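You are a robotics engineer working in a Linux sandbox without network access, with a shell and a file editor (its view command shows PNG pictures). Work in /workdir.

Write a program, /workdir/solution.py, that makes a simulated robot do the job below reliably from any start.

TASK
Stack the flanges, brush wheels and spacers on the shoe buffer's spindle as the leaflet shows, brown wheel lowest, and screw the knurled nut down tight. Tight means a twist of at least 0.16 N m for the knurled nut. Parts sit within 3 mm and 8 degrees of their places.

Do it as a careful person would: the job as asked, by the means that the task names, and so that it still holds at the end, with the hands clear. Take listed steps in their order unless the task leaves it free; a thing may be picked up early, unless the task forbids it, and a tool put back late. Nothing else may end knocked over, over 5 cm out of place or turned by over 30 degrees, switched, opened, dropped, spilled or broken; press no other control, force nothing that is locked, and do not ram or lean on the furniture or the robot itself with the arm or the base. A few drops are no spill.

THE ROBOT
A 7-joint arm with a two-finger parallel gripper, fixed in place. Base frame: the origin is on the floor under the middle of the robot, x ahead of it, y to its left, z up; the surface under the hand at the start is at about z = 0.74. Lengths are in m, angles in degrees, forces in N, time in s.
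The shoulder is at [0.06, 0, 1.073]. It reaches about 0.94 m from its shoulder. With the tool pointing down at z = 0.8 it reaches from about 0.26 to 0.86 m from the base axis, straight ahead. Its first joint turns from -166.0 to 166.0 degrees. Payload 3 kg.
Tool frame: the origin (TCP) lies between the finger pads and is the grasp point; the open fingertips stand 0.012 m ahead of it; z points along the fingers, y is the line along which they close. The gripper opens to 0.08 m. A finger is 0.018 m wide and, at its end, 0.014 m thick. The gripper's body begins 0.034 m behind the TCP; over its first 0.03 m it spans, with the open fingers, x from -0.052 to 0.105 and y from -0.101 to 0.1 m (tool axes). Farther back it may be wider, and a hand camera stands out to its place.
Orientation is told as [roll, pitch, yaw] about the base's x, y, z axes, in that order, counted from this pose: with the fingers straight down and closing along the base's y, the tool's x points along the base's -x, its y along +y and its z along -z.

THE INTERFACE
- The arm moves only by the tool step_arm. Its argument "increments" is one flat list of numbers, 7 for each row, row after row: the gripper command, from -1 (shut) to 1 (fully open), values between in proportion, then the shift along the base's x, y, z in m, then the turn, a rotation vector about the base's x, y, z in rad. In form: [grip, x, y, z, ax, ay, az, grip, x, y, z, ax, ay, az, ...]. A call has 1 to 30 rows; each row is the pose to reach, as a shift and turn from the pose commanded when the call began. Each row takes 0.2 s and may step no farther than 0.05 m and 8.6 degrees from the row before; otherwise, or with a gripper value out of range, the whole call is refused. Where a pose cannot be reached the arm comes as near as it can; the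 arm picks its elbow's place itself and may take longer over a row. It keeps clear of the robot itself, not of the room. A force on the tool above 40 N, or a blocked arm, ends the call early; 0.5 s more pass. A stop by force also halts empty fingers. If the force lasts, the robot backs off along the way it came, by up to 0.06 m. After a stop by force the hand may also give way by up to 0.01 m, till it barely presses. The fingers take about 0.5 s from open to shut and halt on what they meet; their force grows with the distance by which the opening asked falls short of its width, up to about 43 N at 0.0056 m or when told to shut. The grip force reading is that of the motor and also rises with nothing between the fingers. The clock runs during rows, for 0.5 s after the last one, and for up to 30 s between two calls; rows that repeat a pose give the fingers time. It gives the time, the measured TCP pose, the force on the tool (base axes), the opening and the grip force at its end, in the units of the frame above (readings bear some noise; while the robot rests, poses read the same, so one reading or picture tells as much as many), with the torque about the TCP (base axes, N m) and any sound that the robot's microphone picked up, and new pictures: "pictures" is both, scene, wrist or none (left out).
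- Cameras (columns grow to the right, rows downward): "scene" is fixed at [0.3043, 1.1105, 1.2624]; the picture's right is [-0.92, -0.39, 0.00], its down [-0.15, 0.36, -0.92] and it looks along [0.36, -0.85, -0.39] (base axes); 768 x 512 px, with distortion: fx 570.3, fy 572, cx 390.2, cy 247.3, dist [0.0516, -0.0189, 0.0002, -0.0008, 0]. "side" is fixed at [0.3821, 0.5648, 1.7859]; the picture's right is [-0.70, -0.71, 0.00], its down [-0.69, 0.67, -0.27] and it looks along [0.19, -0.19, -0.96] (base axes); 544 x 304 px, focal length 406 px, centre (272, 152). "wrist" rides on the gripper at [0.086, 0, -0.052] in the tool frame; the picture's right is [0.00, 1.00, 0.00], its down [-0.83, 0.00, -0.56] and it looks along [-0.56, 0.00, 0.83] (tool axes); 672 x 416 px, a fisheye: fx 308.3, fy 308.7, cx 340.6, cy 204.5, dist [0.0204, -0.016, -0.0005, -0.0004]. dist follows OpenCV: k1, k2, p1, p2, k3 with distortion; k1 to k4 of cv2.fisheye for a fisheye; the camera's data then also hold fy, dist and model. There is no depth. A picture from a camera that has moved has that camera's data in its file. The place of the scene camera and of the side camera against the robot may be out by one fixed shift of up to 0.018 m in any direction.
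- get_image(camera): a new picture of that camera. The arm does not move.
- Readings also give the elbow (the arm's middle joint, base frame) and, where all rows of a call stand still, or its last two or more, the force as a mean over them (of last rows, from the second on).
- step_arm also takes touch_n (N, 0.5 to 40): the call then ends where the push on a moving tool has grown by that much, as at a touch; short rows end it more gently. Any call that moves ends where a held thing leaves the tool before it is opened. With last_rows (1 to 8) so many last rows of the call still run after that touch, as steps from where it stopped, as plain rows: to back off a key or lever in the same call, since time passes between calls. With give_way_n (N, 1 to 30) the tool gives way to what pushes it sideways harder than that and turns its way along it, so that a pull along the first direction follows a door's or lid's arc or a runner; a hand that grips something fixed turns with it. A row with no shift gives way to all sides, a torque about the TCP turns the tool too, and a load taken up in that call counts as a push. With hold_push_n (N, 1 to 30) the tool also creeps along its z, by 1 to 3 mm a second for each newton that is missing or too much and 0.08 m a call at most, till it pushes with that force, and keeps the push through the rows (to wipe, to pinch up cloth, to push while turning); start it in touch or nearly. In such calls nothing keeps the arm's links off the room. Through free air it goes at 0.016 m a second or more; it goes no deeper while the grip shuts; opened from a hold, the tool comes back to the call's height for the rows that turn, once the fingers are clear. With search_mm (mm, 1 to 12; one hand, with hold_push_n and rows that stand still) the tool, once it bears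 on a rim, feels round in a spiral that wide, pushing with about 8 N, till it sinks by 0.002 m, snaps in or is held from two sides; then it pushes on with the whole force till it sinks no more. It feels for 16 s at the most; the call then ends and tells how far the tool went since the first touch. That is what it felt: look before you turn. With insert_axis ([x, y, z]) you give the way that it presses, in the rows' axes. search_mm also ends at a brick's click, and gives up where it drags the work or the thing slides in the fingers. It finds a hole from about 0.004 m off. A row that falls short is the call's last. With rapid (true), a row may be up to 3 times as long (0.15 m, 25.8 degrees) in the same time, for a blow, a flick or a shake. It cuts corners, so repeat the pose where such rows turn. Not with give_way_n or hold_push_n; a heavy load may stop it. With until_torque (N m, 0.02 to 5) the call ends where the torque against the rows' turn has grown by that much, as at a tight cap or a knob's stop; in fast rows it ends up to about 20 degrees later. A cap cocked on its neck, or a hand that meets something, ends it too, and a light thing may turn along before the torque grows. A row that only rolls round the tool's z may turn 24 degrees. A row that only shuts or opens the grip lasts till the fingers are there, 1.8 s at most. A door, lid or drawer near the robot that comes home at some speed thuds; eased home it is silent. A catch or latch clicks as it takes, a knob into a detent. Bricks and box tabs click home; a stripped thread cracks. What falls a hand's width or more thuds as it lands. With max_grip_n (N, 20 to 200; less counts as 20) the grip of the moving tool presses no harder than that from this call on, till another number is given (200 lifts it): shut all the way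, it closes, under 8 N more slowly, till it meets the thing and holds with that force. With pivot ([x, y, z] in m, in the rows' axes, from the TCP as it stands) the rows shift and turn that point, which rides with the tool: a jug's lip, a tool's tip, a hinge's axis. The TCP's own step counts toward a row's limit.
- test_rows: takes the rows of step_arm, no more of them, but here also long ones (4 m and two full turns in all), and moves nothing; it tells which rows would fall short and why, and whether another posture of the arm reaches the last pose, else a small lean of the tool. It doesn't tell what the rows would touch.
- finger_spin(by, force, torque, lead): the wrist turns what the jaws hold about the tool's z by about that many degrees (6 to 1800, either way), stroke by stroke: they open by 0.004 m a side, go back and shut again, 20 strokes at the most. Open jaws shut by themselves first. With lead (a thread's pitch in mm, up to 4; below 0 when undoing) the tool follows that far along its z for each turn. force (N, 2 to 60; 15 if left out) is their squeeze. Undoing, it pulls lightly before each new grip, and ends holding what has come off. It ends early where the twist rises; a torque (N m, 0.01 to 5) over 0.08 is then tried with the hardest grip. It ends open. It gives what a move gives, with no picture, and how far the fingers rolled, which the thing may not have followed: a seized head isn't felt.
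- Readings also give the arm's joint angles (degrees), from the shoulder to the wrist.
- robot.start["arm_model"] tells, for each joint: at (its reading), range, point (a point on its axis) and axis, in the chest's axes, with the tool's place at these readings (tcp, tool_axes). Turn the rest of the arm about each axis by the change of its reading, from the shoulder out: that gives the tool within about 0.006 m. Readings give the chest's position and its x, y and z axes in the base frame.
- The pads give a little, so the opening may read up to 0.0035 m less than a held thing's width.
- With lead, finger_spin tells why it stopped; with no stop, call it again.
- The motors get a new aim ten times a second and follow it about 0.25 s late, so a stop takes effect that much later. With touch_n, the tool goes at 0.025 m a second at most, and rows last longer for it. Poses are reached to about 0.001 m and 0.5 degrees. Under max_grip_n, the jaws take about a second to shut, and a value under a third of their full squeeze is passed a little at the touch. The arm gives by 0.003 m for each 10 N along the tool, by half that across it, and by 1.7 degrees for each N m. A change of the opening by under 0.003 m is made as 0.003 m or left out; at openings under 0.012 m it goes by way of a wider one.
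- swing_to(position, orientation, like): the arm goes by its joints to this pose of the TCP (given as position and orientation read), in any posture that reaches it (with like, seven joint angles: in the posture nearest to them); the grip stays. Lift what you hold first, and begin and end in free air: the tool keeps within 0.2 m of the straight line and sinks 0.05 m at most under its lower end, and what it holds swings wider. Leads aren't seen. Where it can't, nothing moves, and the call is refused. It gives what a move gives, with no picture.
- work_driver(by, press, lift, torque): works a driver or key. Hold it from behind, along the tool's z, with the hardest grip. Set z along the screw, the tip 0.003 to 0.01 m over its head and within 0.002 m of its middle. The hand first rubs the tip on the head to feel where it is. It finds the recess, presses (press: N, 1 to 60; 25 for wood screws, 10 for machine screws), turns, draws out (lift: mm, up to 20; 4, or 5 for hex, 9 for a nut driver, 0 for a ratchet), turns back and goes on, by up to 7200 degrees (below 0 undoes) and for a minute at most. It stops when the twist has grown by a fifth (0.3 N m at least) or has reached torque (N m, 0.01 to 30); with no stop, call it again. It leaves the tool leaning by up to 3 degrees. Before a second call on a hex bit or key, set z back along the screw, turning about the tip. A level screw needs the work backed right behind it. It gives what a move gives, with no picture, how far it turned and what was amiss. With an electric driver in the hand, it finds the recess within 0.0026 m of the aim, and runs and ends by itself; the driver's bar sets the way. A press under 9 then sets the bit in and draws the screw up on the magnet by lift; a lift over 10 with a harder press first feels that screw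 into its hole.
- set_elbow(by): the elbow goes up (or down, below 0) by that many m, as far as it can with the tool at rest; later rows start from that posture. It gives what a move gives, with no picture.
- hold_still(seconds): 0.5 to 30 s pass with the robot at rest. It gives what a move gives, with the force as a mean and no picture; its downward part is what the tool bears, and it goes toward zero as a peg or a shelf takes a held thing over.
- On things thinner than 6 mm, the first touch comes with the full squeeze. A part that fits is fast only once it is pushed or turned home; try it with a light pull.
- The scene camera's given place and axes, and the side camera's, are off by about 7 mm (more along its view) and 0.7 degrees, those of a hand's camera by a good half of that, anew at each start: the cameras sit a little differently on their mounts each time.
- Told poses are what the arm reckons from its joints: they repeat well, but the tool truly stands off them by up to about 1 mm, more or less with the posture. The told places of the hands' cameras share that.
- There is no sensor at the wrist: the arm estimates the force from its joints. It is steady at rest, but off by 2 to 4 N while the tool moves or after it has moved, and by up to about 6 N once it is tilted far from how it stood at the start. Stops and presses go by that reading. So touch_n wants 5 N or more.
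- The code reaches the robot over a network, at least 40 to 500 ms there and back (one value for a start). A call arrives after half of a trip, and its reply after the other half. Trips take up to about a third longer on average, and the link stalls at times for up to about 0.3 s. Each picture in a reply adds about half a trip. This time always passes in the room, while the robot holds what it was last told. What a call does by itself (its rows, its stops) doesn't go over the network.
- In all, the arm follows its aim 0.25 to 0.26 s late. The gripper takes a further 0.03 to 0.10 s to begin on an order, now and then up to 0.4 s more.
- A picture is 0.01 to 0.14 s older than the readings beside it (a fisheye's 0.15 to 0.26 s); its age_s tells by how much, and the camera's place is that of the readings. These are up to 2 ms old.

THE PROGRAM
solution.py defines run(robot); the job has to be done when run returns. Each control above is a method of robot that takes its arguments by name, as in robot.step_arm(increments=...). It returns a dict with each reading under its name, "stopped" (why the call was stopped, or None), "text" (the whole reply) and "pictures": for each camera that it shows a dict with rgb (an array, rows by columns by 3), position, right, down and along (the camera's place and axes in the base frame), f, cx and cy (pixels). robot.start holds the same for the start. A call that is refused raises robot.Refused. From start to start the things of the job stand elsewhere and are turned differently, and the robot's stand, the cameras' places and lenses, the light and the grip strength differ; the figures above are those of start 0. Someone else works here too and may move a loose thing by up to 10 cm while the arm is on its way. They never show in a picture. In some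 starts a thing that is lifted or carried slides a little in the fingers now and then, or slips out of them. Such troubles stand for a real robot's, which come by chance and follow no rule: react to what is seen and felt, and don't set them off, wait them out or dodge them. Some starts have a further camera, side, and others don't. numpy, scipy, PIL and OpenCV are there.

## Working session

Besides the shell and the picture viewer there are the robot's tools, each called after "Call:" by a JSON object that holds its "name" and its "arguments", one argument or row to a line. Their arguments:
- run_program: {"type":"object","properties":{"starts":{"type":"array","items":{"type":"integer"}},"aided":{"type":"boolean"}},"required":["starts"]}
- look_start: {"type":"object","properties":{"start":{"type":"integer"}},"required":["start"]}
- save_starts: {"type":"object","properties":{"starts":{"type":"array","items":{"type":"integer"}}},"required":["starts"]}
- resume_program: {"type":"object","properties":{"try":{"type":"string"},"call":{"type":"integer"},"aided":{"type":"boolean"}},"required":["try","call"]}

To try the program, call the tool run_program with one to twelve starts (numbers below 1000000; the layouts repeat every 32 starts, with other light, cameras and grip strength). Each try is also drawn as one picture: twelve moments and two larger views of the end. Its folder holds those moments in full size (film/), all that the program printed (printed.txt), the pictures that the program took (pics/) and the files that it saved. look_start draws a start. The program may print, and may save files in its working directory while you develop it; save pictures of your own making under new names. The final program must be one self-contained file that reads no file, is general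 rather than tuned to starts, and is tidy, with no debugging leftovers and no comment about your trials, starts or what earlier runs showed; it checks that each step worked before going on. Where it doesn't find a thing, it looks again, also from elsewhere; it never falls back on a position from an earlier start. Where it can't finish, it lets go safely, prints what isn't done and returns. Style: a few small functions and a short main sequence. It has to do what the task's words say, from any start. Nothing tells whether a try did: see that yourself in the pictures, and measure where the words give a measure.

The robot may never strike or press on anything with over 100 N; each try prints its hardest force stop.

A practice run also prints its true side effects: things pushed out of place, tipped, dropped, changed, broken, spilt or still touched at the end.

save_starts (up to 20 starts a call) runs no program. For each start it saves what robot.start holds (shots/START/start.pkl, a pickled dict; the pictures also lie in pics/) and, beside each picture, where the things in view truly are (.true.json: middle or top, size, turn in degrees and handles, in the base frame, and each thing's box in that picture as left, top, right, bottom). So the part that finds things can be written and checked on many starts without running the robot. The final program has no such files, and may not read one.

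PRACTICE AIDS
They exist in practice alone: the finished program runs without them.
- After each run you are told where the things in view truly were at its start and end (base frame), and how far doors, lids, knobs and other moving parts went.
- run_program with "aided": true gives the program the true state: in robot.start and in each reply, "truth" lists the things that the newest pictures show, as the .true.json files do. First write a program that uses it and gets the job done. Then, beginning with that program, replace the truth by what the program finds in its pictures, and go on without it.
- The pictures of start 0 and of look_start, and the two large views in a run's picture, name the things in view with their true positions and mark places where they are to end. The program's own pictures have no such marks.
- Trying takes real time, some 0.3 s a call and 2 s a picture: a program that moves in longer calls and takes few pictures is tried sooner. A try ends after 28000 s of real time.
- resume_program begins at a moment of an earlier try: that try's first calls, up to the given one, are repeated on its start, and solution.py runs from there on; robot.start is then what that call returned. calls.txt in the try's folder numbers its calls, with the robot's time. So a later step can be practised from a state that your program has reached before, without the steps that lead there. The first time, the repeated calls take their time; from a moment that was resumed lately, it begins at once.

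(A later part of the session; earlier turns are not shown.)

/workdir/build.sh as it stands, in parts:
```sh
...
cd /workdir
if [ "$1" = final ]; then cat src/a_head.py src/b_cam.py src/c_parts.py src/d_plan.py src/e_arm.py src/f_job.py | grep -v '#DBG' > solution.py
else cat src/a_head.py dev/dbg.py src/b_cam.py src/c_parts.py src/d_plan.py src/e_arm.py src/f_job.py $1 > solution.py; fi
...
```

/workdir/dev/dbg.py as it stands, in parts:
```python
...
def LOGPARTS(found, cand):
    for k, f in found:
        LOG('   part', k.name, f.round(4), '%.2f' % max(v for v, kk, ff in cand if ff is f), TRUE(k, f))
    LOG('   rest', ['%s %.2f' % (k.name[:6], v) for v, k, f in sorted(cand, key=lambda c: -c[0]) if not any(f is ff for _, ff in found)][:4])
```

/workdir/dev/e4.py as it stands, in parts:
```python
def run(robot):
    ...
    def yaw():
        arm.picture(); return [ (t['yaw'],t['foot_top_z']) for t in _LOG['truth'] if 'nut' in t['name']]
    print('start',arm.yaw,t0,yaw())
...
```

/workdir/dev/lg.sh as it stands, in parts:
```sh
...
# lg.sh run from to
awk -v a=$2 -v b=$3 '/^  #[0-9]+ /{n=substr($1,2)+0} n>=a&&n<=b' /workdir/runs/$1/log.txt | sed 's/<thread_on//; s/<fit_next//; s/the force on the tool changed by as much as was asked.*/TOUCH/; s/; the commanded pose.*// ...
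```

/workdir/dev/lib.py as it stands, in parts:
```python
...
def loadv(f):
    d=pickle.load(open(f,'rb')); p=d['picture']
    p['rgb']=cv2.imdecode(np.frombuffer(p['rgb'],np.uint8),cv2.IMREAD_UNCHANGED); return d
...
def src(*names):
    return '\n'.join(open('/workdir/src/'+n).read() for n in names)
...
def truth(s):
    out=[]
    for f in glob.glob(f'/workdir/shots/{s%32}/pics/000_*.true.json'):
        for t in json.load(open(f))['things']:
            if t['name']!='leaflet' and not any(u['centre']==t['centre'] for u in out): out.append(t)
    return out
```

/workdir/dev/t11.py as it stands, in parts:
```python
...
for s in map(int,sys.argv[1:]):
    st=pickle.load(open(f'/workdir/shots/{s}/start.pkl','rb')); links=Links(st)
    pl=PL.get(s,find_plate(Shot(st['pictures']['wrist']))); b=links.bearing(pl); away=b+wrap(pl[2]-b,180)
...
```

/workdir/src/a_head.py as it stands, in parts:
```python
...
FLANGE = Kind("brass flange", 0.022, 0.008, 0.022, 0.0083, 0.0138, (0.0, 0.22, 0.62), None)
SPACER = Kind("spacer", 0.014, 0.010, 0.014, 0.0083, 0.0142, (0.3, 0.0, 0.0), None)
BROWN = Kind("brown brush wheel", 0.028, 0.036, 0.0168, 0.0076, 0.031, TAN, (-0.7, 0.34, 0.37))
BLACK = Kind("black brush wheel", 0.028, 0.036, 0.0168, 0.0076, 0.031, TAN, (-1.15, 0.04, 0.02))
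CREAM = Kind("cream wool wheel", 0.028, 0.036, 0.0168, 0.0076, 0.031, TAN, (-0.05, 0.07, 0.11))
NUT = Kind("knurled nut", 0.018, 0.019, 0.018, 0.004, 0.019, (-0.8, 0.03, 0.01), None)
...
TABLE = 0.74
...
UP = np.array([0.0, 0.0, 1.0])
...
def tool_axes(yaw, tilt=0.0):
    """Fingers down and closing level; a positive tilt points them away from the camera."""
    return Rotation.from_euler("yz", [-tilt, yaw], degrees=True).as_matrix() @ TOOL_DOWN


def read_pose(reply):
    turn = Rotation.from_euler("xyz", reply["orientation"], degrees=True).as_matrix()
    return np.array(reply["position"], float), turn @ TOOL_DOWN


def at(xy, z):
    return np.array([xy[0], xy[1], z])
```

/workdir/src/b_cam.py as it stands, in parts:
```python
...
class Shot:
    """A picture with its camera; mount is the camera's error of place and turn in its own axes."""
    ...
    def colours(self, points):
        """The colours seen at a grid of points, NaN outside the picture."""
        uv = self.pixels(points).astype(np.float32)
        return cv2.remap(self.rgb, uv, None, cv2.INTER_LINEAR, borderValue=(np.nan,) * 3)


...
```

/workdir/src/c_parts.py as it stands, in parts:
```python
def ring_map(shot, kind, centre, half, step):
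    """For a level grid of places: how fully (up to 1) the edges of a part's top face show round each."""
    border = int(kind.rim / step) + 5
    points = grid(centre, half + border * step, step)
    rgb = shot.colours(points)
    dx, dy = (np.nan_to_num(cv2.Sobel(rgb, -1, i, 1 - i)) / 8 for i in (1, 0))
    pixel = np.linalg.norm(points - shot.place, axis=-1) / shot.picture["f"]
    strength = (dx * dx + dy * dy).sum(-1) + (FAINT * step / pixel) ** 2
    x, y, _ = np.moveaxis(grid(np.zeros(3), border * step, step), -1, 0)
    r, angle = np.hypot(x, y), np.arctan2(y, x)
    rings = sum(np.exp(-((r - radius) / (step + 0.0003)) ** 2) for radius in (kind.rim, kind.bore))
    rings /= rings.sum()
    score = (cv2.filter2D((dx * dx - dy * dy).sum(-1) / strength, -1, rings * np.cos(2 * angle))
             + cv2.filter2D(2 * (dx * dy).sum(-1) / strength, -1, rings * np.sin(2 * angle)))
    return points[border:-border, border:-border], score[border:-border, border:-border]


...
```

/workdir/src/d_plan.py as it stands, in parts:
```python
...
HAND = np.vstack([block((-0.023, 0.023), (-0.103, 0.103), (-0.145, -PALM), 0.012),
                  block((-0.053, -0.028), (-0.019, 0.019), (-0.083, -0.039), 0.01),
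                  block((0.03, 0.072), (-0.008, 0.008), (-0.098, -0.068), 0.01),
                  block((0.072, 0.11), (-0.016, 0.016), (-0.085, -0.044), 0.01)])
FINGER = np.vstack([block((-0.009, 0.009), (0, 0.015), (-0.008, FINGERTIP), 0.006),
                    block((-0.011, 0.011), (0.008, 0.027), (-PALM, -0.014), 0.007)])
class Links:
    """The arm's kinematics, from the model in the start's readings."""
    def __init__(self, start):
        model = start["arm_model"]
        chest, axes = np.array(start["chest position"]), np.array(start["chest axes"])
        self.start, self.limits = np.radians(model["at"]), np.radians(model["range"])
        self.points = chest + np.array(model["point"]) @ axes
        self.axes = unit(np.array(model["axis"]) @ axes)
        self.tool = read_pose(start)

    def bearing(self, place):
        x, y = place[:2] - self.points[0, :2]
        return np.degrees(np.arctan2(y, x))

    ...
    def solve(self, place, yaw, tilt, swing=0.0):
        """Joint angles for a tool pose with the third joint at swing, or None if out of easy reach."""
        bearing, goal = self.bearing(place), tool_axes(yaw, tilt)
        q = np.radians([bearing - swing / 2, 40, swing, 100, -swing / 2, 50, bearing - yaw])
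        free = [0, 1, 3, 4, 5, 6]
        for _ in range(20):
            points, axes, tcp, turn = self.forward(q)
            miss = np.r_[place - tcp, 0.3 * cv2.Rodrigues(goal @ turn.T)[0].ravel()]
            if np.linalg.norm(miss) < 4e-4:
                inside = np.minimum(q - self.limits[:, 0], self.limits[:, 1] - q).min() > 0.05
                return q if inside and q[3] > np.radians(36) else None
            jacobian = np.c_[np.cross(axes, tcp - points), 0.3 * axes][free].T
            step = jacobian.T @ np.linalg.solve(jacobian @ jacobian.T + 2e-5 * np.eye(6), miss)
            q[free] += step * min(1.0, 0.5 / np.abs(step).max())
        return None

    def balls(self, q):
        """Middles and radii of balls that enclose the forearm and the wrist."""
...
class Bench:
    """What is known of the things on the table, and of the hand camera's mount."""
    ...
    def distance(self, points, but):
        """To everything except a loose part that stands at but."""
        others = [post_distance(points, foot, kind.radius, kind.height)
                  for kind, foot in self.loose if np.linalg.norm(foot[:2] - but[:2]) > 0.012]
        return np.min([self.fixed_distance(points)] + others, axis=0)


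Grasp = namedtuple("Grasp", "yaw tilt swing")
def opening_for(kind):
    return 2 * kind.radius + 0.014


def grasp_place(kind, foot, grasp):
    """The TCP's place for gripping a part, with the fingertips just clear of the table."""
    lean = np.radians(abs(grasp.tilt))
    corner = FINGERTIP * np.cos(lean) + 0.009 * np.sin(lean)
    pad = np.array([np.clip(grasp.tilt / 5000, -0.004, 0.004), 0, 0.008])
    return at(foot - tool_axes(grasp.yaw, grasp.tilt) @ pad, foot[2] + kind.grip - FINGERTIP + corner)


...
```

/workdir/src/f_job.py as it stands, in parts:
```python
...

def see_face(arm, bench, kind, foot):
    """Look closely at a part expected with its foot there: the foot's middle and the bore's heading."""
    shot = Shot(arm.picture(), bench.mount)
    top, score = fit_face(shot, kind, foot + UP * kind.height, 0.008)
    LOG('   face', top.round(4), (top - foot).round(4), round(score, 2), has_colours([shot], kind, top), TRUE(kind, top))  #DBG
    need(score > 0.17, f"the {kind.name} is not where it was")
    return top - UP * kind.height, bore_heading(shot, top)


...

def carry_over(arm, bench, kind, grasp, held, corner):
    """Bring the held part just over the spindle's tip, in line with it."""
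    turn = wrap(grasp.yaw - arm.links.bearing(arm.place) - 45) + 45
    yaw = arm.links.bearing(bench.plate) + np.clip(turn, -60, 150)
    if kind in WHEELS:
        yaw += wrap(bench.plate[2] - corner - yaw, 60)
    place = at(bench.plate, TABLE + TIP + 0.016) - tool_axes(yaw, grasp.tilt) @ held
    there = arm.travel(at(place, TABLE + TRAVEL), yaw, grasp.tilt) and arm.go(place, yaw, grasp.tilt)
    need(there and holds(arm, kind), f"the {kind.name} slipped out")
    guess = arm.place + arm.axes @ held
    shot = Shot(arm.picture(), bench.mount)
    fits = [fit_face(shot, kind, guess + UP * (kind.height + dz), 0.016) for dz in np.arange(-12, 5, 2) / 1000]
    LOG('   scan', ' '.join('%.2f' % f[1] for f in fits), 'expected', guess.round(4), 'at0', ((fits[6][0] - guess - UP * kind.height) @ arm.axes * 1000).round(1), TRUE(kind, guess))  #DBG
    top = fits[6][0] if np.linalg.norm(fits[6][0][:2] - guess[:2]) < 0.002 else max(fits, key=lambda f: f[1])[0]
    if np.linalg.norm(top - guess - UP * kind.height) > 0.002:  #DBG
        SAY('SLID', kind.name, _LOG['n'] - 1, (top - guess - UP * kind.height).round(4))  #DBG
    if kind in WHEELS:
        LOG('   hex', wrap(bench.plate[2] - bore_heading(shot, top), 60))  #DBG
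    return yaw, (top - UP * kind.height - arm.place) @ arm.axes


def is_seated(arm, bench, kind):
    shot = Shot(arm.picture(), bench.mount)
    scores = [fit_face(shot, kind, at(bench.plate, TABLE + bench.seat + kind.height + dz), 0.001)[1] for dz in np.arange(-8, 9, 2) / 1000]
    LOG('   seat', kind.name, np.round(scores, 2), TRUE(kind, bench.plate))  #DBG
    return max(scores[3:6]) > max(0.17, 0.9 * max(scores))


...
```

```bash
cd /workdir && for s in 0 2 3 4 6 11; do echo "== $s"; awk '/nut foot/{p=1} p' runs/009_start$s/log.txt | grep -v "PIC\|jaws\| go \|rise" | sed 's/F=.*q=\[[^]]*\]//; s/; the commanded pose.*//; s/true c=//' | cut -c1-260; done; grep -h "seat " runs/009_start*/log.txt | grep -i "cream\|nut" | cut -c8-90
```

```text
== 0
   nut foot [0.5894 0.3706 0.926 ]
  #165 322 screw_on<fit_next p=[0.5893, 0.37, 0.9373] y=424.9 t=-0.2  the tool went since the first touch: [-0.0023, -0.001, -0.0076] | stopped in row 10: it sank and bears again, or is held from two sides
   nut foot [0.587  0.3699 0.9184]
[0.59, 0.37, 0.928] z=[0.918, 0.937] yaw=162.0 tilt=0
  #167 388 screw_on<fit_next p=[0.5896, 0.3706, 0.934] y=264.6 t=-0.4  fingers rolled: 1060.0 | strokes: 7
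[0.59, 0.37, 0.924] z=[0.915, 0.934] yaw=179.0 tilt=0
  #169 452 screw_on<fit_next p=[0.5897, 0.3706, 0.9308] y=264.2 t=-0.0  fingers rolled: 900.0 | strokes: 6
[0.59, 0.37, 0.921] z=[0.911, 0.93] yaw=-4.0 tilt=0
  #171 486 screw_on<fit_next p=[0.59, 0.3717, 0.9303] y=428.9 t=0.3  fingers rolled: 184.0 | strokes: 4 | stopped: the twist at the wrist rose to the torque asked for
[0.59, 0.37, 0.92] z=[0.911, 0.93] yaw=162.0 tilt=0
  #174 489 go<screw_on<fit_next p=[0.5918, 0.3709, 0.9609] y=428.9 t=0.3  
   seat knurled nut [0.08 0.09 0.13 0.35 0.46 0.19 0.07 0.03 0.03] [0.59, 0.37, 0.92] z=[0.911, 0.93] yaw=162.0 tilt=0
== 2
   nut foot [0.5896 0.2699 0.9258]
  #244 497 screw_on<fit_next p=[0.5892, 0.2693, 0.9373] y=57.0 t=-0.1  the tool went since the first touch: [-0.0026, 0.0003, -0.0076] | stopped in row 10: it sank and bears again, or is held from two sides
   nut foot [0.5871 0.27   0.9182]
[0.59, 0.27, 0.928] z=[0.918, 0.937] yaw=129.0 tilt=0
  #246 562 screw_on<fit_next p=[0.5896, 0.2708, 0.9344] y=-102.9 t=0.3  fingers rolled: 1060.0 | strokes: 7
[0.59, 0.27, 0.924] z=[0.915, 0.934] yaw=149.0 tilt=0
  #248 627 screw_on<fit_next p=[0.5901, 0.2702, 0.9312] y=-103.2 t=0.3  fingers rolled: 900.0 | strokes: 6
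[0.59, 0.27, 0.921] z=[0.911, 0.93] yaw=-32.0 tilt=0
  #250 662 screw_on<fit_next p=[0.5893, 0.2698, 0.9297] y=45.0 t=-0.4  fingers rolled: 198.0 | strokes: 4 | stopped: the twist at the wrist rose to the torque asked for
[0.59, 0.27, 0.92] z=[0.911, 0.93] yaw=134.0 tilt=0
  #253 665 go<screw_on<fit_next p=[0.5917, 0.2694, 0.9613] y=45.0 t=-0.1  
   seat knurled nut [0.11 0.1  0.11 0.2  0.45 0.3  0.18 0.1  0.04] [0.59, 0.27, 0.92] z=[0.911, 0.93] yaw=134.0 tilt=0
== 3
   nut foot [0.5903 0.3706 0.9245]
  #200 464 screw_on<fit_next p=[0.5893, 0.3679, 0.9415] y=65.4 t=0.3  the tool went since the first touch: [0.001, 0.0023, -0.0075] | stopped in row 10: it sank and bears again, or is held from two sides
   nut foot [0.5911 0.373  0.917 ]
[0.59, 0.37, 0.928] z=[0.918, 0.937] yaw=126.0 tilt=0
  #202 529 screw_on<fit_next p=[0.5903, 0.3708, 0.9386] y=-95.6 t=0.3  fingers rolled: 1060.0 | strokes: 7
[0.59, 0.37, 0.924] z=[0.915, 0.934] yaw=144.0 tilt=0
  #204 592 screw_on<fit_next p=[0.5904, 0.3704, 0.935] y=-96.7 t=0.4  fingers rolled: 900.0 | strokes: 6
[0.59, 0.37, 0.921] z=[0.911, 0.93] yaw=-37.0 tilt=0
  #206 627 screw_on<fit_next p=[0.5905, 0.3703, 0.9346] y=64.9 t=-0.7  fingers rolled: 184.0 | strokes: 4 | stopped: the twist at the wrist rose to the torque asked for
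[0.59, 0.37, 0.92] z=[0.911, 0.93] yaw=125.0 tilt=0
  #209 631 go<screw_on<fit_next p=[0.5875, 0.3658, 0.9607] y=64.9 t=-0.2  
   seat knurled nut [0.11 0.11 0.14 0.39 0.53 0.23 0.09 0.03 0.03] [0.59, 0.37, 0.92] z=[0.911, 0.93] yaw=125.0 tilt=0
== 4
   nut foot [0.5901 0.2703 0.9242]
  #272 576 screw_on<fit_next p=[0.5904, 0.2702, 0.937] y=57.5 t=0.3  the tool went since the first touch: [-0.0001, 0.0, 0.0] | stopped in row 10: it sank and bears again, or is held from two sides
   nut foot [0.5896 0.2704 0.9183]
[0.59, 0.27, 0.928] z=[0.918, 0.937] yaw=59.0 tilt=0
  #274 641 screw_on<fit_next p=[0.5903, 0.2704, 0.9332] y=-103.5 t=0.6  fingers rolled: 1060.0 | strokes: 7
[0.59, 0.27, 0.924] z=[0.915, 0.934] yaw=78.0 tilt=0
  #276 704 screw_on<fit_next p=[0.5903, 0.2692, 0.9293] y=-103.9 t=-0.1  fingers rolled: 900.0 | strokes: 6
[0.59, 0.27, 0.921] z=[0.911, 0.93] yaw=-104.0 tilt=0
  #278 738 screw_on<fit_next p=[0.59, 0.2702, 0.9283] y=54.5 t=-0.2  fingers rolled: 184.0 | strokes: 4 | stopped: the twist at the wrist rose to the torque asked for
[0.59, 0.27, 0.92] z=[0.911, 0.93] yaw=59.0 tilt=0
  #281 741 go<screw_on<fit_next p=[0.5915, 0.2707, 0.9615] y=54.5 t=-0.2  
   seat knurled nut [0.15 0.13 0.16 0.37 0.54 0.5  0.17 0.07 0.04] [0.59, 0.27, 0.92] z=[0.911, 0.93] yaw=59.0 tilt=0
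== 6
   nut foot [0.5896 0.2712 0.9238]
  #192 370 screw_on<fit_next p=[0.5897, 0.2711, 0.9375] y=57.4 t=-0.0  the tool went since the first touch: [0.0, 0.0, 0.0] | stopped in row 10: it sank and bears again, or is held from two sides
   nut foot [0.5899 0.2707 0.9182]
[0.59, 0.27, 0.928] z=[0.918, 0.937] yaw=37.0 tilt=0
  #194 435 screw_on<fit_next p=[0.5896, 0.2712, 0.9322] y=-103.4 t=-0.2  fingers rolled: 1060.0 | strokes: 7
[0.59, 0.27, 0.924] z=[0.915, 0.934] yaw=55.0 tilt=0
  #196 498 screw_on<fit_next p=[0.5895, 0.2705, 0.9287] y=-103.3 t=-0.4  fingers rolled: 900.0 | strokes: 6
[0.59, 0.27, 0.921] z=[0.911, 0.93] yaw=-127.0 tilt=0
  #198 532 screw_on<fit_next p=[0.5896, 0.2706, 0.9277] y=58.4 t=0.6  fingers rolled: 184.0 | strokes: 4 | stopped: the twist at the wrist rose to the torque asked for
[0.59, 0.27, 0.92] z=[0.911, 0.93] yaw=37.0 tilt=0
  #201 535 go<screw_on<fit_next p=[0.5894, 0.2718, 0.961] y=58.4 t=-0.0  
   seat knurled nut [0.11 0.12 0.14 0.3  0.51 0.34 0.11 0.06 0.03] [0.59, 0.27, 0.92] z=[0.911, 0.93] yaw=37.0 tilt=0
== 11
   nut foot [ 0.397  -0.581   0.9187]
[0.396, -0.58, 0.928] z=[0.918, 0.937] yaw=-98.0 tilt=0
  #216 515 screw_on<fit_next p=[0.397, -0.5802, 0.9344] y=-190.0 t=-0.0  fingers rolled: 1060.0 | strokes: 7
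[0.396, -0.58, 0.924] z=[0.915, 0.934] yaw=-77.0 tilt=0
  #218 580 screw_on<fit_next p=[0.397, -0.5801, 0.9325] y=-180.3 t=-0.6  fingers rolled: 890.0 | strokes: 6
[0.396, -0.58, 0.921] z=[0.912, 0.931] yaw=115.0 tilt=0
  #220 615 screw_on<fit_next p=[0.3959, -0.5801, 0.9315] y=-39.4 t=0.6  fingers rolled: 194.0 | strokes: 4 | stopped: the twist at the wrist rose to the torque asked for
[0.396, -0.58, 0.92] z=[0.911, 0.93] yaw=-99.0 tilt=0
  #223 618 go<screw_on<fit_next p=[0.3959, -0.5797, 0.9607] y=-39.4 t=-0.0  
   seat knurled nut [0.15 0.12 0.14 0.25 0.47 0.47 0.25 0.13 0.03] [0.396, -0.58, 0.92] z=[0.911, 0.93] yaw=-99.0 tilt=0
 cream wool wheel [ 0.05  0.13  0.28  0.38  0.34  0.31  0.14 -0.   -0.01] true c=[0
 knurled nut [0.08 0.09 0.13 0.35 0.46 0.19 0.07 0.03 0.03] true c=[0.59, 0.37, 0.9
 cream wool wheel [-0.01  0.04  0.13  0.26  0.28  0.24  0.23  0.09  0.02] true c=[0
 knurled nut [0.15 0.12 0.14 0.25 0.47 0.47 0.25 0.13 0.03] true c=[0.396, -0.58, 0
 cream wool wheel [ 0.01  0.03  0.09  0.2   0.21  0.16  0.1   0.03 -0.01] true c=[0
 knurled nut [0.11 0.1  0.11 0.2  0.45 0.3  0.18 0.1  0.04] true c=[0.59, 0.27, 0.9
 cream wool wheel [0.01 0.08 0.17 0.26 0.29 0.23 0.12 0.02 0.02] true c=[0.59, 0.17
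 cream wool wheel [ 0.08  0.18  0.36  0.36  0.32  0.25  0.07 -0.   -0.02] true c=[0
 knurled nut [0.11 0.11 0.14 0.39 0.53 0.23 0.09 0.03 0.03] true c=[0.59, 0.37, 0.9
 cream wool wheel [-0.03  0.    0.13  0.34  0.35  0.31  0.25  0.12  0.02] true c=[0
 knurled nut [0.15 0.13 0.16 0.37 0.54 0.5  0.17 0.07 0.04] true c=[0.59, 0.27, 0.9
 cream wool wheel [ 0.05  0.13  0.27  0.29  0.27  0.25  0.16  0.04 -0.01] true c=[0
 knurled nut [0.11 0.12 0.14 0.3  0.51 0.34 0.11 0.06 0.03] true c=[0.59, 0.27, 0.9
 cream wool wheel [0.01 0.07 0.16 0.28 0.29 0.24 0.21 0.08 0.  ] true c=[0.58, 0.46
```

```bash
cd /workdir && cat > dev/t12.py <<'EOF'
from lib import *
LOG=LOGPARTS=lambda *a:None
code=src('a_head.py','b_cam.py','c_parts.py').replace("    rgb = shot.colours(points)\n    dx","    rgb = shot.colours(points) @ MIX\n    dx")
exec(code)
np.set_printoptions(precision=2,suppress=True,linewidth=180)
K={k.name:k for k in (FLANGE,SPACER,BROWN,BLACK,CREAM,NUT)}
D=[]
for f in sorted(glob.glob('/workdir/runs/009*/v*.pkl')):
    d=pickle.load(open(f,'rb'))
    if d['where'][1] not in ('see_face','carry_over','is_seated'): continue
    d=loadv(f); p=np.array(d['reply']['position'])
    if abs(d['reply']['orientation'][0])+abs(d['reply']['orientation'][1])>3: continue
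    c=[t for t in d['truth'] if t['name'] in K and np.linalg.norm(np.array(t['centre'])[:2]-p[:2])<0.01]
    if not c: continue
    t=max(c,key=lambda t:t['centre'][2]); k=K[t['name']]
    D.append((Shot(d['picture'],d['bench']['mount']),k,at(t['centre'],t['foot_top_z'][0]+k.height)))
for g,ch in ((1,1),(1,2),(1,3),(0.7,3),(1,4)):
    MIX=(np.ones((3,3))/3*g+ch*(np.eye(3)-1/3)).astype(np.float32); R={}
    for sh,k,c in D:
        P,S=ring_map(sh,k,c,0.01,0.0004); p=P.reshape(-1,3)[S.argmax()]
        far=np.linalg.norm(P-p,axis=-1)>0.005
        R.setdefault(k.name[:5],[]).append((S.max(),S[far].max(),np.linalg.norm(p-c)*1000))
    print(g,ch,*['%s %.2f/%.2f off %.2f e%.1f|'%(n,np.min(v,0)[0],np.median(v,0)[0],np.median(v,0)[1],np.mean(v,0)[2]) for n,v in R.items()])
EOF
cd dev && python3 t12.py
```

```text
1 1 brown 0.29/0.43 off 0.09 e1.5| space 0.25/0.55 off 0.21 e1.3| cream 0.23/0.28 off 0.07 e1.6| brass 0.36/0.52 off 0.14 e1.2| knurl 0.26/0.43 off 0.14 e1.4| black 0.40/0.50 off 0.10 e1.3|
1 2 brown 0.31/0.45 off 0.10 e1.5| space 0.27/0.55 off 0.21 e1.3| cream 0.27/0.35 off 0.08 e1.5| brass 0.42/0.62 off 0.16 e1.2| knurl 0.27/0.43 off 0.16 e1.4| black 0.43/0.54 off 0.11 e1.3|
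1 3 brown 0.33/0.47 off 0.10 e1.5| space 0.29/0.55 off 0.22 e1.3| cream 0.33/0.42 off 0.09 e1.5| brass 0.48/0.70 off 0.18 e1.3| knurl 0.28/0.44 off 0.16 e1.4| black 0.48/0.58 off 0.12 e1.3|
0.7 3 brown 0.27/0.41 off 0.09 e1.4| space 0.25/0.50 off 0.19 e1.3| cream 0.30/0.40 off 0.09 e1.5| brass 0.46/0.69 off 0.17 e1.2| knurl 0.20/0.36 off 0.13 e1.4| black 0.45/0.54 off 0.11 e1.3|
1 4 brown 0.35/0.49 off 0.11 e1.5| space 0.31/0.56 off 0.22 e1.3| cream 0.38/0.48 off 0.10 e1.5| brass 0.52/0.76 off 0.21 e1.3| knurl 0.28/0.44 off 0.16 e1.4| black 0.53/0.61 off 0.13 e1.3|
```

```bash
cd /workdir && cat > dev/t13.py <<'EOF'
from lib import *
LOG=LOGPARTS=lambda *a:None
exec(src('a_head.py','b_cam.py','c_parts.py','d_plan.py').replace('np.radians(36)','np.radians(30)'))
K={k.name:k for k in (FLANGE,SPACER,BROWN,BLACK,CREAM,NUT)}
s=int(sys.argv[1]); st=pickle.load(open(f'/workdir/shots/{s}/start.pkl','rb')); links=Links(st)
print(st['arm_model']['range'])
b=pickle.load(open(f'/workdir/runs/009_start{s}/v010.pkl','rb'))['bench']
B=Bench(b['plate']); B.leaflet=b['leaflet']; B.loose=[(K[t['name']],at(t['centre'],TABLE)) for t in truth(s)]
print(b['plate'],b['leaflet'])
k=K[sys.argv[2]]; foot=[f for kk,f in B.loose if kk==k][int(sys.argv[3])]
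R=[]
for turn,tilt,swing in product(range(-110,201,10),range(-60,61,6),(0,-45,45,-90,90)):
    g=Grasp(links.bearing(foot)+turn,tilt,swing); w=[]
    for lift in (0,0.04,0.1):
        place,axes=grasp_place(k,foot,g)+UP*lift,tool_axes(g.yaw,g.tilt)
        q=links.solve(place,*g)
        if q is None: break
        if lift==0: q0=q
        m,r=links.balls(q); hand=HAND@axes.T+place; f=FINGER+[0,opening_for(k)/2,0]; f=np.vstack([f,f*[1,-1,1]])@axes.T+place
        a=B.distance(m,foot)-r
        w.append([a.min(),B.distance(hand,foot).min(),hand[:,2].min()-TABLE,B.distance(f,foot).min()*2,(m[:,2]-r-TABLE).min()])
        if min(w[-1])<0: break
    else: R.append((np.min(w),turn,tilt,swing,(np.min(w,0)*1000).round(),np.degrees(q0).round()))
for r in sorted(R,key=lambda r:-r[0])[:10]: print(*r[1:])
EOF
cd dev && (python3 t13.py 7 "knurled nut" 0 > o0.txt & python3 t13.py 21 "knurled nut" 0 > o1.txt; wait; cat o0.txt o1.txt)
```

```text
[[-164.0, 164.0], [-99.0, 99.0], [-164.0, 164.0], [6.0, 174.0], [-164.0, 164.0], [-33.0, 179.0], [-209.0, 119.0]]
[ 0.57949242  0.46665802 44.96612899] (array([0.70239234, 0.6547647 , 0.74      ]), np.float64(40.99999999999999), np.float64(0.21343587974746758))
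200 -36 45 [ 10.   6.  22. 115.  65.] [   9.   82.   45.   64.  -57.   20. -181.]
[[-164.0, 164.0], [-99.0, 99.0], [-164.0, 164.0], [6.0, 174.0], [-164.0, 164.0], [-33.0, 179.0], [-209.0, 119.0]]
[0.59063299 0.17201001 0.08082063] (array([0.84042089, 0.16578474, 0.74      ]), np.float64(5.432096242904667), np.float64(0.21104078926264447))
-110 24 -45 [61. 30. 17. 15. 76.] [ 73.  55. -45. 108.  22.  44. 105.]
-110 6 -45 [28. 14. 51. 15. 83.] [ 71.  52. -45. 112.  48.  40.  82.]
60 -42 0 [86. 13. 15. 23. 58.] [ 34.  49.   0.  92. -33.  71. -31.]
60 -42 -45 [86. 13. 15. 23. 58.] [ 71.  63. -45.  94.   9.  65. -56.]
60 -42 45 [86. 13. 15. 23. 58.] [ -1.  62.  45.  89. -67.  92. -17.]
-110 18 -45 [50. 23. 29. 13. 80.] [ 72.  53. -45. 110.  30.  42.  98.]
-110 12 -45 [39. 18. 41. 13. 82.] [ 72.  52. -45. 111.  39.  41.  90.]
70 -42 0 [80. 13. 15. 25. 58.] [ 34.  47.   0.  97. -40.  66. -34.]
70 -42 -45 [80. 13. 15. 25. 58.] [ 74.  60. -45. 100.   5.  57. -60.]
70 -42 45 [80. 13. 15. 25. 58.] [ -2.  60.  45.  95. -72.  88. -21.]
```

```bash
cd /workdir/dev && sed -i 's/product(range(-110,201,10),range(-60,61,6),(0,-45,45,-90,90))/product(range(-160,261,10),range(-54,55,6),(0,-30,30,-60,60,-90,90))/' t13.py && (python3 t13.py 7 "knurled nut" 0 > o0.txt & python3 t13.py 11 "spacer" 1 > o1.txt; wait; tail -n +3 o0.txt; tail -n +3 o1.txt | head -5)
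```

```text
-120 -42 0 [14.  9. 15. 86. 58.] [34. 79.  0. 43. 51. 51. 83.]
-120 -42 -30 [17.  9. 15. 86. 58.] [ 45.  82. -30.  42.  82.  61.  80.]
-120 -42 -60 [16.  9. 15. 86. 58.] [ 54.  91. -60.  42. 112.  71.  81.]
-130 -48 -30 [ 8.  8.  8. 85. 49.] [ 50.  77. -30.  55.  95.  54.  74.]
-120 -42 30 [ 8.  9. 15. 86. 58.] [20. 81. 30. 46. 16. 45. 92.]
-120 -48 0 [27.  7.  8. 82. 49.] [33. 79.  0. 44. 60. 52. 77.]
-120 -48 -30 [29.  7.  8. 82. 49.] [ 45.  82. -30.  43.  90.  62.  74.]
-120 -48 30 [21.  7.  8. 82. 49.] [19. 81. 30. 47. 25. 44. 85.]
-120 -48 -60 [28.  7.  8. 82. 49.] [ 54.  91. -60.  44. 119.  73.  76.]
-120 -48 60 [16.  7.  8. 82. 49.] [  8.  93.  60.  48. -18.  43. 100.]
220 18 60 [27. 22. 24. 26. 75.] [ -71.   88.   60.   34.  -71.   92. -204.]
-130 6 -60 [32. 25. 46. 22. 78.] [-23.  82. -60.  62.  61.  70. 110.]
-130 12 -60 [42. 29. 36. 20. 77.] [-26.  84. -60.  55.  55.  75. 115.]
-20 -6 -60 [18. 22. 46. 28. 78.] [-27.  82. -60.  58.  66.  75.  -2.]
160 6 -60 [18. 22. 46. 28. 78.] [ -27.   82.  -60.   59.   66.   75. -182.]
```

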